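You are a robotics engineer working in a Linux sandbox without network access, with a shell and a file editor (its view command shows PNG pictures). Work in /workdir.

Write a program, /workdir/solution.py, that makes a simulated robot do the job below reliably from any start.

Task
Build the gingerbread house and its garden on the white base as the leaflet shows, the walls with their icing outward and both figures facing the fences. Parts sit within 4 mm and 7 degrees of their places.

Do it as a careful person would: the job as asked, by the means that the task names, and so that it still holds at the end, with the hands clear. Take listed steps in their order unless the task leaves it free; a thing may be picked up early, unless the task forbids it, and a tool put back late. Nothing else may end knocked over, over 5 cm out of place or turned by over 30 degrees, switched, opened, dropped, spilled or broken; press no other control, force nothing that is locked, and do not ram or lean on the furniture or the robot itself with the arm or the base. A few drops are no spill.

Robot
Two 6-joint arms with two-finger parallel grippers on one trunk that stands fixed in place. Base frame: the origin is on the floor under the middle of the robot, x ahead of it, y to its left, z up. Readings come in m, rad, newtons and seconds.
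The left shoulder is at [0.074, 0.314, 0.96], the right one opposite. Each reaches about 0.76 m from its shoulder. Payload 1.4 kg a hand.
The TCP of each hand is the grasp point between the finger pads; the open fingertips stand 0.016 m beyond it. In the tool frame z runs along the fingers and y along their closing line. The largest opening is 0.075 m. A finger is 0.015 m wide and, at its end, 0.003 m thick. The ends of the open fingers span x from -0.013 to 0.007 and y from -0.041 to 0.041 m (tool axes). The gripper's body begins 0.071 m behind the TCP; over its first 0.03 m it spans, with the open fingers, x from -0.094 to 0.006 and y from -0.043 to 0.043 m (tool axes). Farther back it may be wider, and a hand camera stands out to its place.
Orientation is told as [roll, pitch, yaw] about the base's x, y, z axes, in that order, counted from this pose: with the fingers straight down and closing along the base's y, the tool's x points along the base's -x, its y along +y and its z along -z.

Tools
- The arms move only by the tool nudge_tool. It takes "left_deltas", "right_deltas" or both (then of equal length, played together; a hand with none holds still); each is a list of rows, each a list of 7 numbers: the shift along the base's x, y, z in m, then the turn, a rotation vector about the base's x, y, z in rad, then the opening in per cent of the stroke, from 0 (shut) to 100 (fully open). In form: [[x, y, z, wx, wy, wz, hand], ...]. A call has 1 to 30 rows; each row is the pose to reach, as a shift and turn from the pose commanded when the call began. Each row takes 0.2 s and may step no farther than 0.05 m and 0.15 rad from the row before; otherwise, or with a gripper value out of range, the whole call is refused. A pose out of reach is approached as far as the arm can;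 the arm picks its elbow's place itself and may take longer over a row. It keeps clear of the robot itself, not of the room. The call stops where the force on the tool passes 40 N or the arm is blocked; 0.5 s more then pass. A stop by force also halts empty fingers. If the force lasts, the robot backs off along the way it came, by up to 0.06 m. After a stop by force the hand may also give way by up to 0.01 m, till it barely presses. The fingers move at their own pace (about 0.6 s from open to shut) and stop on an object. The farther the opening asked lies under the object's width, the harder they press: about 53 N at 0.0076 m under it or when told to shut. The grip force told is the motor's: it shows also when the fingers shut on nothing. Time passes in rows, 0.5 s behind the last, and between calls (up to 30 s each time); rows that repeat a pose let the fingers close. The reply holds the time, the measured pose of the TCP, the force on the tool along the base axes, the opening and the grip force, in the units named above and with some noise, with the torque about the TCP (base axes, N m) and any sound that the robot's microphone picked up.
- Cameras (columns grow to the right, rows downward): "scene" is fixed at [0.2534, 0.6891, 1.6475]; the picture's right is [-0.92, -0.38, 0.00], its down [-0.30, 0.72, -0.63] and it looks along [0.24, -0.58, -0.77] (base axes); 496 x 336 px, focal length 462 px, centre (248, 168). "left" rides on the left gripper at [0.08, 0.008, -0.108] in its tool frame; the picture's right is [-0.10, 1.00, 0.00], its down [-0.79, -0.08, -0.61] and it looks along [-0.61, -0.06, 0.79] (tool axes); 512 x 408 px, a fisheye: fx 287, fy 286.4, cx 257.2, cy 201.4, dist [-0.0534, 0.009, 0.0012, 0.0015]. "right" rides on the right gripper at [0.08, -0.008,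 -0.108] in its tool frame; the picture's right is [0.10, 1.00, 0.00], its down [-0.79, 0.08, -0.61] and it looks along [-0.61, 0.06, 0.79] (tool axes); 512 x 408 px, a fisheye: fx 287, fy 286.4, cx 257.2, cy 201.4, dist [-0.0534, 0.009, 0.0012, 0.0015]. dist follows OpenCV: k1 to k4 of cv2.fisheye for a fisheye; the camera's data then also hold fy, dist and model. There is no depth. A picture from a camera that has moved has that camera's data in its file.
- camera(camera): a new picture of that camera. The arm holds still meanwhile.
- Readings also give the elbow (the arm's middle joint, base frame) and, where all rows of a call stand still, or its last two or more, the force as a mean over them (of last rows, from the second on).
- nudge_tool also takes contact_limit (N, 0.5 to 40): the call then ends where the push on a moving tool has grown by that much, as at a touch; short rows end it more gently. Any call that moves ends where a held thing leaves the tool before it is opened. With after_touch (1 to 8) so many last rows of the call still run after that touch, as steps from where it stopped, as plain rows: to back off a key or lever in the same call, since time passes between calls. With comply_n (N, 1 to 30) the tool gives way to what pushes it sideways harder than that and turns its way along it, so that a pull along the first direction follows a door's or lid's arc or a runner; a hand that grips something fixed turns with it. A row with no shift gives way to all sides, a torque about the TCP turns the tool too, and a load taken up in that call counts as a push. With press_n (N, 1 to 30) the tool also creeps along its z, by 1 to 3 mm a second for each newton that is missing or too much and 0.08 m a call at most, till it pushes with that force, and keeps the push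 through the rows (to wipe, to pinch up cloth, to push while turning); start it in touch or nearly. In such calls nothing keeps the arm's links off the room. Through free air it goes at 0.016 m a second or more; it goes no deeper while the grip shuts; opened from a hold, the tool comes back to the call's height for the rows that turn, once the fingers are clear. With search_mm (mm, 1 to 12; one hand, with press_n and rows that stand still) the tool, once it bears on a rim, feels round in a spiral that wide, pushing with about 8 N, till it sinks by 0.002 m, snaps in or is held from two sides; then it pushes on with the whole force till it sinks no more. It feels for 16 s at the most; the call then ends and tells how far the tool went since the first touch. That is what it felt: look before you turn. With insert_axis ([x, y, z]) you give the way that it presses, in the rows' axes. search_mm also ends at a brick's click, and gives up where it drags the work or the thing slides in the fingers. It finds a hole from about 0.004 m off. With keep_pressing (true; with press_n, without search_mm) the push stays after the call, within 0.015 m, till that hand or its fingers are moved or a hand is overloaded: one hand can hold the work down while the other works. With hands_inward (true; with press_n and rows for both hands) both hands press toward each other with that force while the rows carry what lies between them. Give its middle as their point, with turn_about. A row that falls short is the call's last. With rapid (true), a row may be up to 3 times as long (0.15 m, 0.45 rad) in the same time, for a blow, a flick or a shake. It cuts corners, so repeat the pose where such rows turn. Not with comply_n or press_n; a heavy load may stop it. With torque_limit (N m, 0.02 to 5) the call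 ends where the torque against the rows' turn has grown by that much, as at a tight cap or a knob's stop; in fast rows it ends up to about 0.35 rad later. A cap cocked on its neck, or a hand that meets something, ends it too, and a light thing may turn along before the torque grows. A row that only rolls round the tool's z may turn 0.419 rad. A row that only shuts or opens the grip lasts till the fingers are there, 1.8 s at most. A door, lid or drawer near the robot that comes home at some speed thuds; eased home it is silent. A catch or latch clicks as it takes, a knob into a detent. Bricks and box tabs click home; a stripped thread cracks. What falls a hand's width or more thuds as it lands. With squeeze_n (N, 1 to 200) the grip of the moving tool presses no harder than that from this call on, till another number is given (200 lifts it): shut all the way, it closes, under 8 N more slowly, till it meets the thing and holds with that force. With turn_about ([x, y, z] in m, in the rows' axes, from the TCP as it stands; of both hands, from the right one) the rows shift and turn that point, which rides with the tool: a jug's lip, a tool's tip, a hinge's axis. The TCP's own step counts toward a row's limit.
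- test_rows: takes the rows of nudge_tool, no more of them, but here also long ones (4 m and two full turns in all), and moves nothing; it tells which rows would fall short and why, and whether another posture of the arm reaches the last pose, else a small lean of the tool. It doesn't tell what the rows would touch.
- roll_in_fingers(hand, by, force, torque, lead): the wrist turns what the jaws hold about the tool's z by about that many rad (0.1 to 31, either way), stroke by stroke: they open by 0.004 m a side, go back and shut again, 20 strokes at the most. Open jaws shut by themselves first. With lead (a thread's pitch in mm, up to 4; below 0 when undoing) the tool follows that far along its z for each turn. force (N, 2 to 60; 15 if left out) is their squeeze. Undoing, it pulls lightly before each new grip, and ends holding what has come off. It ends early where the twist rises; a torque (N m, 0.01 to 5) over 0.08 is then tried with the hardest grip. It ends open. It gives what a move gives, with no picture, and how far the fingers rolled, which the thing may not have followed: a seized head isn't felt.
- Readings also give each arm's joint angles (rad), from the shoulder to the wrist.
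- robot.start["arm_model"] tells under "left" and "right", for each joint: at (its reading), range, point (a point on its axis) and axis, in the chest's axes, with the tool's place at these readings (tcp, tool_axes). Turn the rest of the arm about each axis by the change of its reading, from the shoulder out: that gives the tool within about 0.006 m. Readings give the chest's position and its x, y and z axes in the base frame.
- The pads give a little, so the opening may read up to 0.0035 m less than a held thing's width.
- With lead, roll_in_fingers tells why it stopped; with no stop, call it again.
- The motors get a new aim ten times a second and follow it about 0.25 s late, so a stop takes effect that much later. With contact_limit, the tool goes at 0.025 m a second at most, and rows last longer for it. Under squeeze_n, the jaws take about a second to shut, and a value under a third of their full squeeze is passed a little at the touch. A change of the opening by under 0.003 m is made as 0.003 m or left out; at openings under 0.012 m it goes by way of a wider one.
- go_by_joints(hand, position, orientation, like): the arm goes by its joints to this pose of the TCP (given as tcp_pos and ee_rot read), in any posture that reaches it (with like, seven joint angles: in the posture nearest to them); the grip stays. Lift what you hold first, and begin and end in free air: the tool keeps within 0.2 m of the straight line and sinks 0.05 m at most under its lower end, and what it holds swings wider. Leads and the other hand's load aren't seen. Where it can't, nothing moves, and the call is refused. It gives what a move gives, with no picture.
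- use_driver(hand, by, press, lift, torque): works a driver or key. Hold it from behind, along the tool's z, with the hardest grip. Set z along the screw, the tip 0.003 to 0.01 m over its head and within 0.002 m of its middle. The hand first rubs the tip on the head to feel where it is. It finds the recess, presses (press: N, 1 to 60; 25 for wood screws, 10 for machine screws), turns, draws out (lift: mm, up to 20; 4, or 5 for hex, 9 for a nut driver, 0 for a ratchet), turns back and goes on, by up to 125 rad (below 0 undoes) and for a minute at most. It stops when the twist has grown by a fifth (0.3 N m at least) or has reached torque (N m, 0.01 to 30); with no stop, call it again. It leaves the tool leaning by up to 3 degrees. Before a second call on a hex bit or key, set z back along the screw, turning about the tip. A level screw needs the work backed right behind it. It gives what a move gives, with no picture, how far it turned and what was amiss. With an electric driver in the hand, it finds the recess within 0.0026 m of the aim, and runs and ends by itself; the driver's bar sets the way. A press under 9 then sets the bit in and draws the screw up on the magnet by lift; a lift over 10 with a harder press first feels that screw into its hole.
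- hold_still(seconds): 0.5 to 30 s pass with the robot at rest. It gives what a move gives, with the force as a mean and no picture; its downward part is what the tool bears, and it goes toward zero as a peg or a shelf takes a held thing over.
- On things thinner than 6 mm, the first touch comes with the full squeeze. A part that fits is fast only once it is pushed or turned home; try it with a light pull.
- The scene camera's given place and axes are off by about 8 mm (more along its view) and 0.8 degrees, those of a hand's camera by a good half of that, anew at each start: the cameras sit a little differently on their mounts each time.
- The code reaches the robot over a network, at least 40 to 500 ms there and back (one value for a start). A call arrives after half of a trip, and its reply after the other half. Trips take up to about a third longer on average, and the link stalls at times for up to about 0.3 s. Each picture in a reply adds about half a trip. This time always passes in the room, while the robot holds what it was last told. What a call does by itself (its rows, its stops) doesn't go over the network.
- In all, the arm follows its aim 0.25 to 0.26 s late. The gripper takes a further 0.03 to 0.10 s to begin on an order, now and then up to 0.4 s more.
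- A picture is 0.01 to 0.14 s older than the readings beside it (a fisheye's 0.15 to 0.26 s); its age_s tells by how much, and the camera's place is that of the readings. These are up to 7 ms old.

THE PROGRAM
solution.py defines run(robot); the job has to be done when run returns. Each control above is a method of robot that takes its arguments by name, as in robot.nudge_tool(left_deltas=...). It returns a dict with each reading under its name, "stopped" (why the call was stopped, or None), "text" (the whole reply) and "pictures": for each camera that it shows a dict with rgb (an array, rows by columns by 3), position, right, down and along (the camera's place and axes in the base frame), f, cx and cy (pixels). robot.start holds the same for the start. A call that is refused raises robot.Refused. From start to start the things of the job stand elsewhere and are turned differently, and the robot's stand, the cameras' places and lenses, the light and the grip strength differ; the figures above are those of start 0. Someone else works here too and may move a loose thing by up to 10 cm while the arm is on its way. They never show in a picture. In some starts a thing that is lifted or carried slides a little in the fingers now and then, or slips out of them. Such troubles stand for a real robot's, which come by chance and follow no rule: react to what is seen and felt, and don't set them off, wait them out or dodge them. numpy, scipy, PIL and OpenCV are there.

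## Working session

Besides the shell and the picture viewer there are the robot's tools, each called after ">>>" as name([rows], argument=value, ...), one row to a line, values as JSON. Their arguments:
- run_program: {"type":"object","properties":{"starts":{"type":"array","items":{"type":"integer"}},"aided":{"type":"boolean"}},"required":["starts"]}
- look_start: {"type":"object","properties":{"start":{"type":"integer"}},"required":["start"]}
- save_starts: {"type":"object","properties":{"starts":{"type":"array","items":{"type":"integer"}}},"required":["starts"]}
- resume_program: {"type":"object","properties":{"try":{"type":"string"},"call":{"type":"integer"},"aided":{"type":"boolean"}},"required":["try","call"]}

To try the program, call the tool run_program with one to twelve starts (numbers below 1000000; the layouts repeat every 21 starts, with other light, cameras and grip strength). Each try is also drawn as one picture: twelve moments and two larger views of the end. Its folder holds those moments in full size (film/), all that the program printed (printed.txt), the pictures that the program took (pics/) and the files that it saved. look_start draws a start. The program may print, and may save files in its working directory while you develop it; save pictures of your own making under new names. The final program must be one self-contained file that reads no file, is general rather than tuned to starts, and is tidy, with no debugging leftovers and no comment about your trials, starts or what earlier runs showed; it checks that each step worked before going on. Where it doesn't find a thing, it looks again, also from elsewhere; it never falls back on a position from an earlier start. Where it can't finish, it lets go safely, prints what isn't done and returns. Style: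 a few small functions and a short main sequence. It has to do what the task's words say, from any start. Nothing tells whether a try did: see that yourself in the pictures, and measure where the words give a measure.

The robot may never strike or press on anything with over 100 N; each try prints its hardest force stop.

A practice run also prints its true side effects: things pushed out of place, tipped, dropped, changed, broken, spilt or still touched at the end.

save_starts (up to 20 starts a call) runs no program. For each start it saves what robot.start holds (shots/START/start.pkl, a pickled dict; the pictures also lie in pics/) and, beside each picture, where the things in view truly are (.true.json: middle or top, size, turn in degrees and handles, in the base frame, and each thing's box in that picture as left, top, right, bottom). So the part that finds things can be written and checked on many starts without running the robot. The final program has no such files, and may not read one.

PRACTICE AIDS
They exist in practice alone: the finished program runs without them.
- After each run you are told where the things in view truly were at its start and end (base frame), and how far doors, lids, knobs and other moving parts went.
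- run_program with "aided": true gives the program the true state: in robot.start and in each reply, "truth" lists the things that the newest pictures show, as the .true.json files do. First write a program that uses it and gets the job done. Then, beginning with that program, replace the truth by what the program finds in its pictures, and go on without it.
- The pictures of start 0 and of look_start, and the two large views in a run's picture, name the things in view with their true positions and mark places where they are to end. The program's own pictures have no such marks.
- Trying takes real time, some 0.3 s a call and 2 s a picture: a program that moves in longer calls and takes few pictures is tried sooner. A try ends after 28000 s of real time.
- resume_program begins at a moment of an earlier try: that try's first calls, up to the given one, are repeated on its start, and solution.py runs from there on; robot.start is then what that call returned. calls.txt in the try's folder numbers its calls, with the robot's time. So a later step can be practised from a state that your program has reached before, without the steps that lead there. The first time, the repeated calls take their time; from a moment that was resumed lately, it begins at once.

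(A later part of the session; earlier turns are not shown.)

```bash
cd /workdir && cat src/p8_skills.py
```

```text
# ---------------------------------------------------------------- picking up and putting down

HOVER = 5 * MM
NUDGES = [(0, 0), (0, 0), (2, 0), (-2, 0), (0, 2), (0, -2)]


def sway(part, seat, scale=1, rise=0.7):
    """How a part may have moved where it rests."""
    if seat.depth:
        return loose([part], part.pose @ pose(seat.foot(part).mean(0)) @ seat.axes, np.array([1, 1.5, rise]) * scale, np.array([rise / 1.5, 3, 0.6]) * scale)
    return loose([part], pose(part.middle), np.array([2, 2, 0.15 if part.name == 'chimney' else 1]) * scale, np.array([1, 1, 2]) * scale)


def check_hold(scene, arms, play=1):
    """Looks at the kit and at how the part sits in the first arm's hand, and tells how well that fits.

    Where it fits worse than before, the part may have slid or swung; that is believed only on a clearly better fit.
    """
    arm, part, views = arms[0], arms[0].part, scene.look(*arms)
    pads, expected = arm.tool @ pose(Z * PAD), part.pose
    down, play = unit(pads[:3, 1] * pads[2, 1] - Z) * MM, 0.2 if part.name == 'chimney' else play
    # A held roof shows a little narrower along the grip's line.
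    squashed = np.eye(4) - 0.006 * arm.squeeze * (part.name == 'roof') * np.pad(np.outer(arm.hold[1, :3], arm.hold[1, :3]), (0, 1))

    def fitted(start, scale, reaches):
        freedoms = [loose([part], pads, np.array([2, 0.7, 2]) * scale, np.array([0.6, 3, 0.6]) * scale)[part], np.r_[1.5 * down, 0, 0, 0]]
        if part.name == 'roof':
            freedoms.append(loose([part], start, 0, Z * 2 * scale)[part])
        part.pose = start @ squashed
        return scene.refine(views, part, {part: np.column_stack(freedoms)}, reaches), part.pose @ np.linalg.inv(squashed)

    share, place = fitted(expected, play, (10, 4))
    tag = '%.2f' % share  #D
    if share < max(0.45, arm.share - 0.12):
        other = leaders([fitted(expected, 4, (36, 14, 4))] + [fitted(pose(down * slide) @ expected, play, (16, 8, 4)) for slide in (-7, 7, 14, 21)])[0]
        if max(share, other[0]) < 0.3 and part.name in OUTLINES:
            swung = [pads @ spin(Y, angle * DEG) @ inv(pads) @ expected for angle in range(-90, 91, 12) if abs(angle) > 10]
            other = leaders([other] + [found for found in (fitted(start, 2.5, (20, 10, 4)) for start in swung) if found[0] > 0.58])[0]
        tag += ' %.2f' % other[0]  #D
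        if other[0] > max(0.45, share + 0.19):
            share, place = leaders([other, fitted(other[1], 1, (10, 4))])[0]
    part.pose = place if share > 0.3 else expected
    arm.hold, arm.share = inv(arm.tool) @ part.pose, share
    note('hold %s %.1f N' % (tag, arm.squeeze), arm.grip0 @ arm.hold, arm.part)
    return share


def close_in(arm, cage):
    """Brings the open fingers along their length to a pose."""
    arm.glide([cage @ BACK, cage @ pose(-Z * 12 * MM)], 0.3)
    for slack in (2, 2, 2.5, 3, 4, 5, 6):
        arm.approach(cage @ pose(-Z * 12 * MM), cage)
        note('cage', inv(cage) @ arm.tool)
        if gap(arm.tool @ pose(Z * PAD), cage @ pose(Z * PAD))[0] < slack * MM:
            return


def pick(scene, leg):
    """Looks at the part once more, takes it with the leg's grip and lifts it out."""
    part, arm, stance, seat = leg.part, leg.arm, leg.source, leg.part.seat
    scene.ready(arm, seat.pose @ stance.cage, stance.opening)
    share = scene.refine(scene.look(arm), part, sway(part, seat))
    note('rest %.2f' % share, inv(seat.pose) @ part.pose, part)
    if share < 0.3 / (1 + part.mishaps) and not seat.depth:
        raise Lost(part)
    part.pose = part.pose if share > 0.25 else seat.pose
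    close_in(arm, part.pose @ stance.cage)
    if stance.lean:
        arm.glide([seat.pose @ stance.slant @ leg.grip], 0.15)
    if not arm.pinch(leg.width):
        arm.jaws(stance.opening)
        arm.glide([part.pose @ stance.cage, part.pose @ stance.cage @ BACK], 0.2)
        raise Lost(part)
    off = inv((seat.pose if stance.lean else part.pose) @ stance.slant @ leg.grip) @ arm.tool
    arm.hold = inv(leg.grip @ pose(off[:3, 3] * (1, 0, 1), rotvec(off) * Y))
    arm.part, arm.share, part.seat = part, 1, None
    arm.grip0 = leg.grip  #D
    arm.glide([seat.pose @ place @ inv(seat.pose) @ arm.tool for place in seat.way[::-1]], 0.25 if len(seat.way) == 1 else 0.12)
    note('lifted %.1f mm %.1f N' % (arm.opening / MM, arm.squeeze))


class Fitting:
    """Putting the part in an arm's hand on a seat, with the other arm watching."""

    def __init__(self, scene, arm, stance):
        self.scene, self.arm, self.part, self.stance, self.seat = scene, arm, arm.part, stance, stance.seat
        self.limit, self.misses, self.line = stance.cost + 6, 0, None
        self.way_out = [self.tool(place) for place in self.seat.way[::-1]]
        scene.park(scene.other(arm))
        scene.travel(arm, arm.nearest(self.way_out[-1]))
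        arm.pin()
        for _ in range(3):
            self.arms = scene.watch(arm, self.part, [self.tool(place) for place in self.seat.way + [pose(), self.seat.above(min(self.seat.depth, 0.04))]])
            if check_hold(scene, self.arms) > 0.42:
                break

    def feasible(self):
        """Chooses the stance anew for the way the part now sits in the fingers; tells whether there is one."""
        stance = stances(self.arm, self.scene.room(), self.part, self.seat)[0]
        say('  stance %.1f > %.1f lean %s' % (self.stance.cost, stance.cost, stance.lean and round(stance.lean / DEG)))
        if stance.cost < self.limit:
            self.stance, self.rest = stance, sunk(self.seat, stance.lean)
        return stance.cost < self.limit

    def tool(self, place):
        return self.seat.pose @ place @ spin(Y, self.stance.lean) @ inv(self.arm.hold)

    def place(self):
        return inv(self.seat.pose) @ self.arm.tool @ self.arm.hold @ spin(Y, -self.stance.lean)

    def offsets(self, aim=pose()):
        ends = self.seat.foot(self.part) if self.seat.depth else self.part.points
        return (apply(self.place(), ends) - apply(aim, ends)) @ self.seat.axes[:3, :3]

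    def check(self, play):
        """Looks at the part in the hand. A wall hardly shows its ends between the gables, but there they centre it."""
        check_hold(self.scene, self.arms, play)
        if len(self.seat.way) > 1 and abs(self.offsets()[:, 0]).max() < 4 * MM:
            shift = -self.seat.pose[:3, 1] * at(self.place(), Z * 32 * MM)[1]
            self.arm.hold = inv(self.arm.tool) @ pose(shift) @ self.arm.tool @ self.arm.hold

    def lower(self, height, *strokes):
        """Brings the part straight to a height over its seat, and there makes strokes of so many mm along the seat's x and y."""
        axes = self.seat.pose @ self.seat.axes
        start = pose(Z * ((self.arm.tool - self.line)[2, 3] + height - (self.offsets() @ axes[2, :3]).mean())) @ self.line
        self.arm.glide([start] + [pose(axes[:3, :2] @ stroke * MM) @ start for stroke in strokes], 0.08)

    def in_line(self, aim, slack):
        if self.seat.depth:
            return (abs(self.offsets(aim)).max(0)[:2] < np.array([1.3, 1.7]) * MM * slack).all()
        return np.linalg.norm(self.offsets(aim), axis=1).max() < 2.2 * MM * slack

    def hover(self, attempt):
        """Comes to just over the seat, after misses a little to one side; tells whether the part is seen to be in line."""
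        way, aim = self.seat.way, spot(*NUDGES[self.misses % len(NUDGES)]) @ self.seat.above(self.seat.depth + HOVER)
        if len(way) > 1:
            above = self.seat.above(15 * MM) @ way[1]
            self.arm.glide([self.tool(place) for place in (way[:0:-1] if attempt else way[:1]) + [above]], 0.2)
            self.arm.approach(self.tool(above), self.tool(way[1]))
            self.arm.glide([self.tool(place) for place in way[2:] + [aim]], 0.12)
        else:
            for higher in (HOVER * (not attempt), 0, 0, 0):
                self.arm.approach(self.tool(way[0]), self.tool(self.seat.above(higher) @ aim))
                if not higher and self.in_line(aim, 1):
                    break
        self.check(1 if len(way) > 1 or self.misses else 0.5)
        note('hover', self.place())
        self.line = self.arm.tool
        return self.in_line(aim, 1 + attempt / 6)

    def past(self, catch):
        x, _, z = self.offsets().T
        return z.max() < catch - 4.5 * MM or z.max() < self.rest + 2 * MM and abs(x.mean()) < 1.8 * MM

    def sink(self, catch):
        """Lowers the part past a height where it may catch. Stirred under a light push, its foot finds the way in."""
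        deep = max(self.rest - 3 * MM, catch - 8 * MM)
        if abs(self.stance.lean) > 8 * DEG:
            self.lower(catch - 3 * MM, (10 * np.sign(self.stance.lean), 0), (0, 0))
        self.lower(deep)
        for radius in (5, -9):
            note('stir', self.place())
            if not self.past(catch):
                self.lower(deep, *disc(0, 0, radius, 8)[::np.sign(radius)], (0, 0))
        self.check(1)
        if not self.past(catch) and self.offsets()[:, 2].mean() < catch - 2.5 * MM:
            note('deeper', self.place())
            self.lower(deep - 2 * MM)
            self.check(1)
        note('down', self.place())
        self.misses += not self.past(catch)
        return self.past(catch)

    def release(self):
        """Lets go; the open fingers push a leaning plate upright, so that it slides home."""
        self.lower(self.rest - 0.5 * MM * (not self.seat.depth))
        for _ in range(3 * (not self.seat.depth)):
            along = self.offsets()[:, 0].mean()
            if abs(along) > 1.2 * MM:
                note('again', self.place())
                self.line = pose(-0.8 * along * self.seat.pose[:3, 0]) @ self.line
                self.lower(HOVER)
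                self.lower(-0.5 * MM)
        note('home', self.place())
        self.arm.let_go(self.stance.opening)
        self.part.seat, self.part.pose = self.seat, self.seat.pose
        if self.stance.lean:
            self.arm.glide([self.seat.pose @ self.stance.cage], 0.12)
            self.arm.jaws(self.stance.opening - 12 * MM)
            self.arm.jaws(self.stance.opening)
        self.arm.glide([self.arm.tool @ BACK], 0.3)


def misfit(part, seat):
    """How far a part lies from a seat, as a share of what is allowed; it can't lie deeper, and it may lean by the slot's play."""
    point = at(part.pose, Z * seat.depth) if seat.depth else part.middle
    shift = point - at(seat.pose @ inv(part.pose), point)
    return max(np.linalg.norm(np.maximum(shift, (-1, -1, 0))) / (4 * MM), gap(part.pose, seat.pose)[1] / (7 * DEG))


def verify(scene, part, views, limit=0.7):
    """Checks that a part sits on its seat, in doubt from two more sides; if it doesn't, its seat becomes the place where it is."""
    seat = part.seat
    for scale, reaches, allowed in ((1.5, (10, 4), 0.75 * limit), (4, (24, 10, 4), limit)):
        part.pose = seat.pose
        share = scene.refine(views or scene.inspect(part.middle, part), part, sway(part, seat, scale, 2), reaches)
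        note('placed %.2f off %.2f' % (share, misfit(part, seat)), inv(seat.pose) @ part.pose, part)
        if share > 0.35 and misfit(part, seat) < allowed:
            return
        views = None
    if share < 0.35:
        raise Lost(part)
    place = seat.place if seat.depth else inv(seat.support.pose) @ part.pose
    part.seat = Seat(seat.support, place, seat.depth / MM, seat.width / MM, seat.way if seat.depth else ())


def orient(scene, part):
    """A plate that fell may have been taken for its like, back to front or upside down; its icing tells."""
    turns = [pose(), spin(Z, np.pi)] + [spot(0, 0, 64) @ spin(axis, np.pi) for axis in (X, Y)] * (part.name == 'wall')
    seat, start, tried = part.seat, part.pose, []
    views = scene.inspect(part.middle, part) + scene.inspect(part.middle)
    for turn in turns:
        part.pose = start @ turn
        good, total = fit(views, [scene.board, scene.base] + scene.parts, [], [loose([part], start, 1, 1)])[1][part]
        note('orient %d of %d' % (good, total), turn, part)
        tried.append((3 * good - 2 * total, turn, part.pose))
    _, turn, part.pose = leaders(tried)[0]
    if turn is not turns[0]:
        part.seat = Seat(seat.support, seat.place @ turn, seat.depth / MM, seat.width / MM)


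def put(scene, arm, stance):
    """Puts the part in the arm's hand on the stance's seat, lets go and checks that it sits there."""
    fitting = Fitting(scene, arm, stance)
    part, seat = fitting.part, fitting.seat
    if not fitting.feasible():
        raise Trouble(f'the {part.name} has shifted in the fingers')
    for attempt in itertools.takewhile(lambda attempt: not attempt or fitting.feasible(), range(10)):
        if fitting.hover(attempt) and all(map(fitting.sink, seat.catches)):
            fitting.release()
            return verify(scene, part, scene.look(*fitting.arms))
    arm.glide(fitting.way_out, 0.12)
    raise Trouble(f'the {part.name} does not go into its place')


def haul(arm, way, distance):
    """Draws what the hand grips along a way, step by step, till it has come far enough or jams; tells how far it came."""
    start, pulled, most = arm.tool, 0, 60 * MM
    for _ in range(16):
        # The arm gives under the load, so the readings tell of 5 mm more than the load has come.
        gone = (arm.tool - start)[:3, 3] @ way - 5 * MM
        note('pull %.1f %.1f %s' % (gone / MM, pulled / MM, arm.reply[arm.name + '_wrist_force']), inv(start) @ arm.tool)
        if gone > distance - 1.5 * MM or pulled - gone > most:
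            break
        most = min(most, pulled - gone + 7 * MM) if gone > 10 * MM else most
        pulled += min(0.8 * (distance - gone), 12 * MM)
        arm.send(arm.joints(blend(arm.tool_at(arm.aim - arm.droop), pose(way * pulled) @ start, np.linspace(0.2, 1, 5)))[0] + arm.droop)
    return max(gone, 0)


def pull_base(scene, distance):
    """Draws the base nearer by the ledge between a fence's slot and its edge."""
    base, room, inward = scene.base, scene.room(scene.base), -scene.board.pose[:3, 0]
    holds = np.array([tool_on((-105.5, y, BASE_TOP), yaw, tilt) for y in (30, -30) for yaw in (0, 180) for tilt in range(-20, 21, 5)])
    options, opening = [], 28 * MM
    for arm in scene.arms:
        q, leeway = arm.joints(np.array([base.pose @ holds, base.pose @ holds @ BACK, pose(inward * distance) @ base.pose @ holds]))
        clear = room.clearance(arm_points(arm, q, 21 * MM)).min(0)
        options += [(min(a, 20 * MM) + min(b, 6 * MM) - 0.1 * (1 + hold[2, 2]), arm, hold) for a, b, hold in zip(leeway.min(0), clear, holds) if min(a, b) > 0]
    if not options:
        raise Trouble('the base is out of reach')
    _, arm, hold = leaders(options)[0]
    scene.ready(arm, base.pose @ hold, opening)
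    for shift in (0, 0, 2.5, -2.5, 0):
        scene.look(arm)
        close_in(arm, base.pose @ spot(shift, 0, 13) @ hold)
        arm.glide([pose(-Z * 14 * MM) @ arm.tool], 0.08)
        note('ledge', inv(base.pose @ hold) @ arm.tool)
        if (arm.tool - base.pose @ hold)[2, 3] < 3 * MM:
            break
    if arm.pinch(14 * MM):
        base.pose = pose(inward * haul(arm, inward, distance)) @ base.pose
    arm.send([arm.q + arm.droop])
    arm.let_go(21 * MM)
    arm.glide([arm.tool @ BACK], 0.2)
    scene.look(arm, reaches=(40, 14, 4), slid=6)
    scene.look(arm)
    note('base', inv(scene.board.pose) @ base.pose)


def rake(scene, part):
    """Draws a part that lies out of reach nearer, with the shut fingers hooked over its top."""
    arm, room, others = scene.arms[int(part.middle[1] < 0)], scene.room(), scene.room(part)
    points, inward = apply(part.pose, skin(part.faces)), unit((shoulder(arm.side) - part.middle) * (1, 1, 0))
    ways = [at(spin(Z, turn * DEG), inward) for turn in (0, 15, -15, 30, -30)]
    way = min(ways, key=lambda way: (others.height(points + way * 40 * MM, 4 * MM) > BOARD_HEIGHT + 5 * MM).sum())
    top, heading = points[points[:, 2] > points[:, 2].max() - 4 * MM].mean(0), np.degrees(np.arctan2(way[1], way[0]))
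    for tilt, behind, yaw in itertools.product(range(30, 66, 2), np.arange(20, 49, 2) * MM, (0, 180)):
        start = pose(top - way * behind - Z * 10 * MM, np.cross(Z, way) * tilt * DEG) @ tool_on((0, 0, 7), heading + yaw, 0)
        path = [pose(Z * 14 * MM) @ start, start, pose(way * 60 * MM) @ start]
        q, leeway = arm.joints(np.array(path))
        hands = arm_points(arm, q, 0)
        if leeway.min() > -1 * MM and room.clearance(hands[1]) > -1.5 * MM and others.clearance(hands[2]) > 2 * MM:
            break
    else:
        raise Trouble(f'the {part.name} is out of reach')
    say('rake', tilt, behind / MM, yaw, way, q[1] * 10, leeway / MM)
    scene.ready(arm, path[0], 0)
    scene.look(arm)
    close_in(arm, path[0])
    arm.glide(path + [pose(Z * 30 * MM) @ path[-1]], 0.12)
    part.pose = pose(way * 40 * MM) @ part.pose
    find(scene, part)
```

```bash
cd /workdir && cat src/p9_main.py src/p6b_find.py
```

```text
# ---------------------------------------------------------------- the job

def leaflet(base):
    """The leaflet's steps in their order: the kind of part, and the seats that would do for it."""
    def slot(x, y, yaws=(0, 180), depth=GROOVE, **more):
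        return [Seat(base, spot(x, y, BASE_TOP - GROOVE, yaw), depth, 8, **more) for yaw in yaws]

    def on_top(place):
        return [Seat(base, place @ spot(0, 0, 0, yaw)) for yaw in (0, 180)]

    # A wall comes down slantwise between the gables, then turns in under their hooks.
    ways = [[spot(12, 0, 108, turn) @ spin(Y, lean * DEG), spot(12, 0, 22, turn), spot(0, 0, 24)] for turn in (28, -28) for lean in (0, 20)]
    return [('gable', slot(84.5, 0, [180])), ('gable', slot(-14.5, 0, [0])),
            *[('wall', [seat for way in ways for seat in slot(35, 44.5 * side, [-90 * side], way=way)]) for side in (-1, 1)],
            *[('roof', on_top(spot(35, 30.5 * side, 92.5) @ spin(X, -side * 40 * DEG))) for side in (1, -1)],
            ('chimney', on_top(spot(35, 0, 116))),
            ('forked tree', slot(40, -114)), ('pointed tree', slot(40, -114, (90, -90), 80, way=[spot(0, 0, 100)], catches=(44, GROOVE))),
            ('figure', slot(-45, -114, [0])), ('figure', slot(0, 112, [0])),
            ('stick', slot(-85, 120, range(0, 360, 90))), ('fence', slot(-90, 52)), ('fence', slot(-90, -52))]


def survey(scene):
    """Finds the kit, calibrates both arms on it and looks for the parts that lie loose."""
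    for arm in scene.arms:
        arm.follow([arm.parked])
    scene.find_kit()
    for arm in scene.arms:
        scene.park(scene.other(arm))
        scene.calibrate(arm)
    checkpoint(scene, 'calibrated')
    for part in scene.parts:
        if not part.seat:
            find(scene, part)


def recover(scene, leg):
    """After a part was missed or lost: clears the hand and looks for the part."""
    arm, part = leg.arm, leg.part
    if arm.part:
        part.pose = arm.tool @ arm.hold
        arm.let_go(leg.width + 20 * MM)
    arm.glide([arm.tool @ BACK], 0.2)
    find(scene, part, [stance.seat for stance in (leg.source, leg.target) if stance])


def bring(scene, parts, goals):
    """Brings the handiest of the parts to one of the goals, in as many legs as it takes."""
    for _ in range(10):
        leg = cheapest(plan(scene, part, goals) for part in parts)
        if leg.cost == np.inf:
            if not leg.part.seat or leg.part.seat.depth or leg.part.middle[0] < 0.55:
                raise Trouble(f'no arm can bring the {leg.part.name} to its place')
            rake(scene, leg.part)
            continue
        say(leg.part.name, desc(leg))
        parts = [leg.part]
        try:
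            if leg.source:
                pick(scene, leg)
            put(scene, leg.arm, leg.target)
            if leg.part.name in OUTLINES and leg.target.seat.depth and (leg.width > 10 * MM or leg.source and leg.source.seat.up[2] < 0.9):
                orient(scene, leg.part)
        except Trouble as trouble:
            say('MISHAP', trouble)
            leg.part.mishaps += 1
            leg.target.seat.mishaps += bool(leg.arm.part)
            if isinstance(trouble, Lost) or not leg.arm.part:
                recover(scene, leg)
        checkpoint(scene, 'put')
        if leg.part.seat in goals:
            return leg.part
    raise Trouble(f'the {parts[0].name} could not be brought to its place')


def draw_near(scene):
    """Pulls a base that stands far off nearer, after clearing the gap before it."""
    if scene.base.pose[0, 3] > 0.535:
        for part in scene.parts:
            x, y, _ = at(inv(scene.base.pose), part.middle) / MM
            if not part.seat.depth and x < -110 and abs(y) < 175:
                places = free_places(scene, scene.room(part), part)
                bring(scene, [part], [seat for seat in places if seat.up[2] > 0.9 and abs(seat.place[1, 3]) > 200 * MM])
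        pull_base(scene, 44 * MM)


def audit(scene, built):
    """Looks over the parts that stand free once more, and puts back any that has shifted; the chimney comes off before a roof does."""
    views, chimney = {}, scene.parts[-1]
    for part, goals in built.items():
        if part.name not in ('gable', 'wall', 'forked tree'):
            if part.seat in goals:
                side = np.sign(part.seat.place[1, 3] + MM)
                views[side] = views.get(side) or scene.inspect(at(scene.base.pose, np.array([-30, 80 * side, 50]) * MM))
                try:
                    verify(scene, part, views[side], 0.8 if part is chimney else 0.95)
                except Lost:
                    find(scene, part, goals)
            if part.seat not in goals:
                if part.name == 'roof' and chimney.seat in built[chimney]:
                    bring(scene, [chimney], [seat for seat in free_places(scene, scene.room(chimney), chimney) if seat.up[2] > 0.9])
                views.clear()
                bring(scene, [part], goals)


def withdraw(scene, arm):
    """Sets down what the hand still holds, and takes the arm out of the way."""
    with contextlib.suppress(Trouble):
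        if arm.part:
            bring(scene, [arm.part], free_slots(scene, scene.room(), arm.part) + free_places(scene, scene.room(), arm.part))
    with contextlib.suppress(Trouble):
        if arm.part:
            points = arm_points(arm, arm.q, arm.opening, arm.load())
            arm.glide([pose(-Z * max(0, (points[:, 2] - scene.room().height(points)).min())) @ arm.tool], 0.15)
            arm.let_go(arm.opening + 20 * MM)
            arm.glide([arm.tool @ BACK], 0.3)
        scene.park(arm)


def run(robot):
    cv2.setNumThreads(1)
    scene, built = Scene(robot), {}
    try:
        survey(scene)
        checkpoint(scene, 'found')
        draw_near(scene)
        for kind, goals in leaflet(scene.base):
            built[bring(scene, [part for part in scene.parts if part.name == kind and part not in built], goals)] = goals
        say('AUDIT')
        audit(scene, built)
    except Trouble as trouble:
        say('NOT DONE', trouble)
        print(f'Stopped, as {trouble}.')
    for arm in scene.arms:
        withdraw(scene, arm)
    checkpoint(scene, 'end')
    missing = [part.name for part in scene.parts if part.seat not in built.get(part, ())]
    print('Not in place: ' + ', '.join(missing) if missing else 'The house and its garden are built.')


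# ---------------------------------------------------------------- finding parts that lie loose

SWEEP = [(-20, -240), (-110, -40), (150, -150), (60, 40), (-80, 220), (90, 250), (-200, -200), (-200, 120), (180, 100), (0, 380)]
ON_ITS_SIDES = [spin(axis, turn * DEG) for axis in (X, Y) for turn in (90, -90)]
RESTS = {'roof': [pose()], 'chimney': [pose(), ON_ITS_SIDES[0], ON_ITS_SIDES[2], spin(X, np.pi)], 'stick': ON_ITS_SIDES[:1],
         **dict.fromkeys(OUTLINES, ON_ITS_SIDES[2:])}


def lying(part, place, rest, yaw):
    """The pose in which a part lies with its middle over a place."""
    points = apply(rest, part.points)
    return pose(place, Z * yaw * DEG) @ pose(-(points.min(0) + points.max(0) * (1, 1, 0)) / (2, 2, 1)) @ rest


def guesses(scene, views, part, place, reach):
    """The poses round a place in which the part would explain the views best: each unlike the others, and only a few at any one spot."""
    known = [scene.table(), scene.board, scene.base] + [other for other in scene.parts if other.seat]
    grid = floor_plan(place, 0.22, 2.5 * MM)
    grid[..., 2] = scene.room(*scene.parts).height(grid, 6 * MM)
    allowed = (abs(apply(inv(scene.board.pose), grid)[..., :2] - (-20 * MM, 30 * MM)) < (210 * MM, 370 * MM)).all(-1)
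    allowed &= abs(grid - place)[..., :2].max(-1) < reach
    rests = [lying(part, np.zeros(3), rest, yaw) for rest in RESTS[part.name] for yaw in range(0, 180 if part.name == 'roof' else 360, 15)]
    scans, found = scan([Chart(view, known) for view in views], part.faces, rests, grid), []
    for area, guess in leaders(((area, pose(point) @ rest) for rest, areas in zip(rests, scans) for area, point in peaks(areas * allowed, grid, 6)), 999):
        twins = [guess] + [guess @ spin(Z, np.pi)] * (part.name not in OUTLINES)
        crowded = sum(gap(guess, other)[0] < reach / 3 for other in found) > 2
        if area > 1e-4 and not crowded and all(np.any(np.array(gap(twin, other)) > (25 * MM, 40 * DEG)) for other in found for twin in twins):
            found.append(guess)
    return found[:8]


def identify(scene, views, part, place, reach):
    """Fits a part round a place in every likely way; gives the best share of agreeing edges and leaves it in that pose."""
    def fitted(guess):
        part.pose, tilt = guess, 0.5 if part.name == 'chimney' else 5
        share = scene.refine(views, part, loose([part], pose(part.middle), (3, 3, tilt), (tilt, tilt, 6)), (14, 8, 4))
        note('guess %.2f' % share, inv(scene.board.pose) @ part.pose, part)
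        return share, part.pose

    best = 0, NOWHERE
    for guess in guesses(scene, views, part, place, reach):
        best = leaders([best, fitted(guess)])[0] if best[0] < 0.8 else best
    if part.name == 'chimney' and 0.15 < best[0] < 0.8:
        turns = [spin(Z, np.pi / 2), spin(X, np.pi), spin(X, np.pi) @ spin(Z, np.pi / 2)]
        best = leaders([best] + [fitted(best[1] @ spot(0, 0, 20) @ turn @ spot(0, 0, -20)) for turn in turns])[0]
    share, part.pose = best
    return share


def stands_at(scene, part, seat):
    """Whether a part stands on a seat, upright or leaning; it is left in the pose that fits best."""
    part.pose = seat.pose
    views, tried = scene.inspect(part.middle, part), []
    for lean in (0, 12, -12) if seat.depth else (0,):
        part.pose = seat.pose @ spin(seat.axes[:3, 1], lean * DEG)
        tried.append((scene.refine(views, part, sway(part, seat, 2), (14, 8, 4)), part.pose))
        note('in slot %.2f' % tried[-1][0], inv(seat.pose) @ part.pose, part)
    share, part.pose = leaders(tried)[0]
    return share > 0.45


def find(scene, part, seats=()):
    """Looks for a part on the given seats, then where it was last, then all over the board and round it."""
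    places = [part.middle] * int(part.pose[2, 3] > 0) + [at(scene.board.pose, (x * MM, y * MM, 0)) for x, y in SWEEP]
    part.seat = None
    for seat in seats:
        if (seat.depth or part.name not in ('roof', 'chimney') and seat.up[2] > 0.9) and stands_at(scene, part, seat):
            part.seat = seat
            return
    for place in places[:1] + places * 2:
        for reach, enough in ((0.22, 0.7), (0.05, 0.45)):
            part.pose, place = NOWHERE, np.r_[place[:2], BOARD_HEIGHT]
            views = scene.inspect(place)
            share = identify(scene, views, part, place, reach) if views else 0
            if share > enough + 0.15 * (part.name in OUTLINES):
                points = apply(part.pose, part.points)
                sunken = np.clip(scene.room().height(points) - points[:, 2], 0, 2 * MM).max() * (part.name in OUTLINES)
                part.seat = Seat(scene.board, inv(scene.board.pose) @ pose(Z * sunken) @ part.pose)
                return
            if share < 0.21:
                break
            place = part.middle
    part.pose = NOWHERE
    raise Trouble(f'the {part.name} was not found')
```

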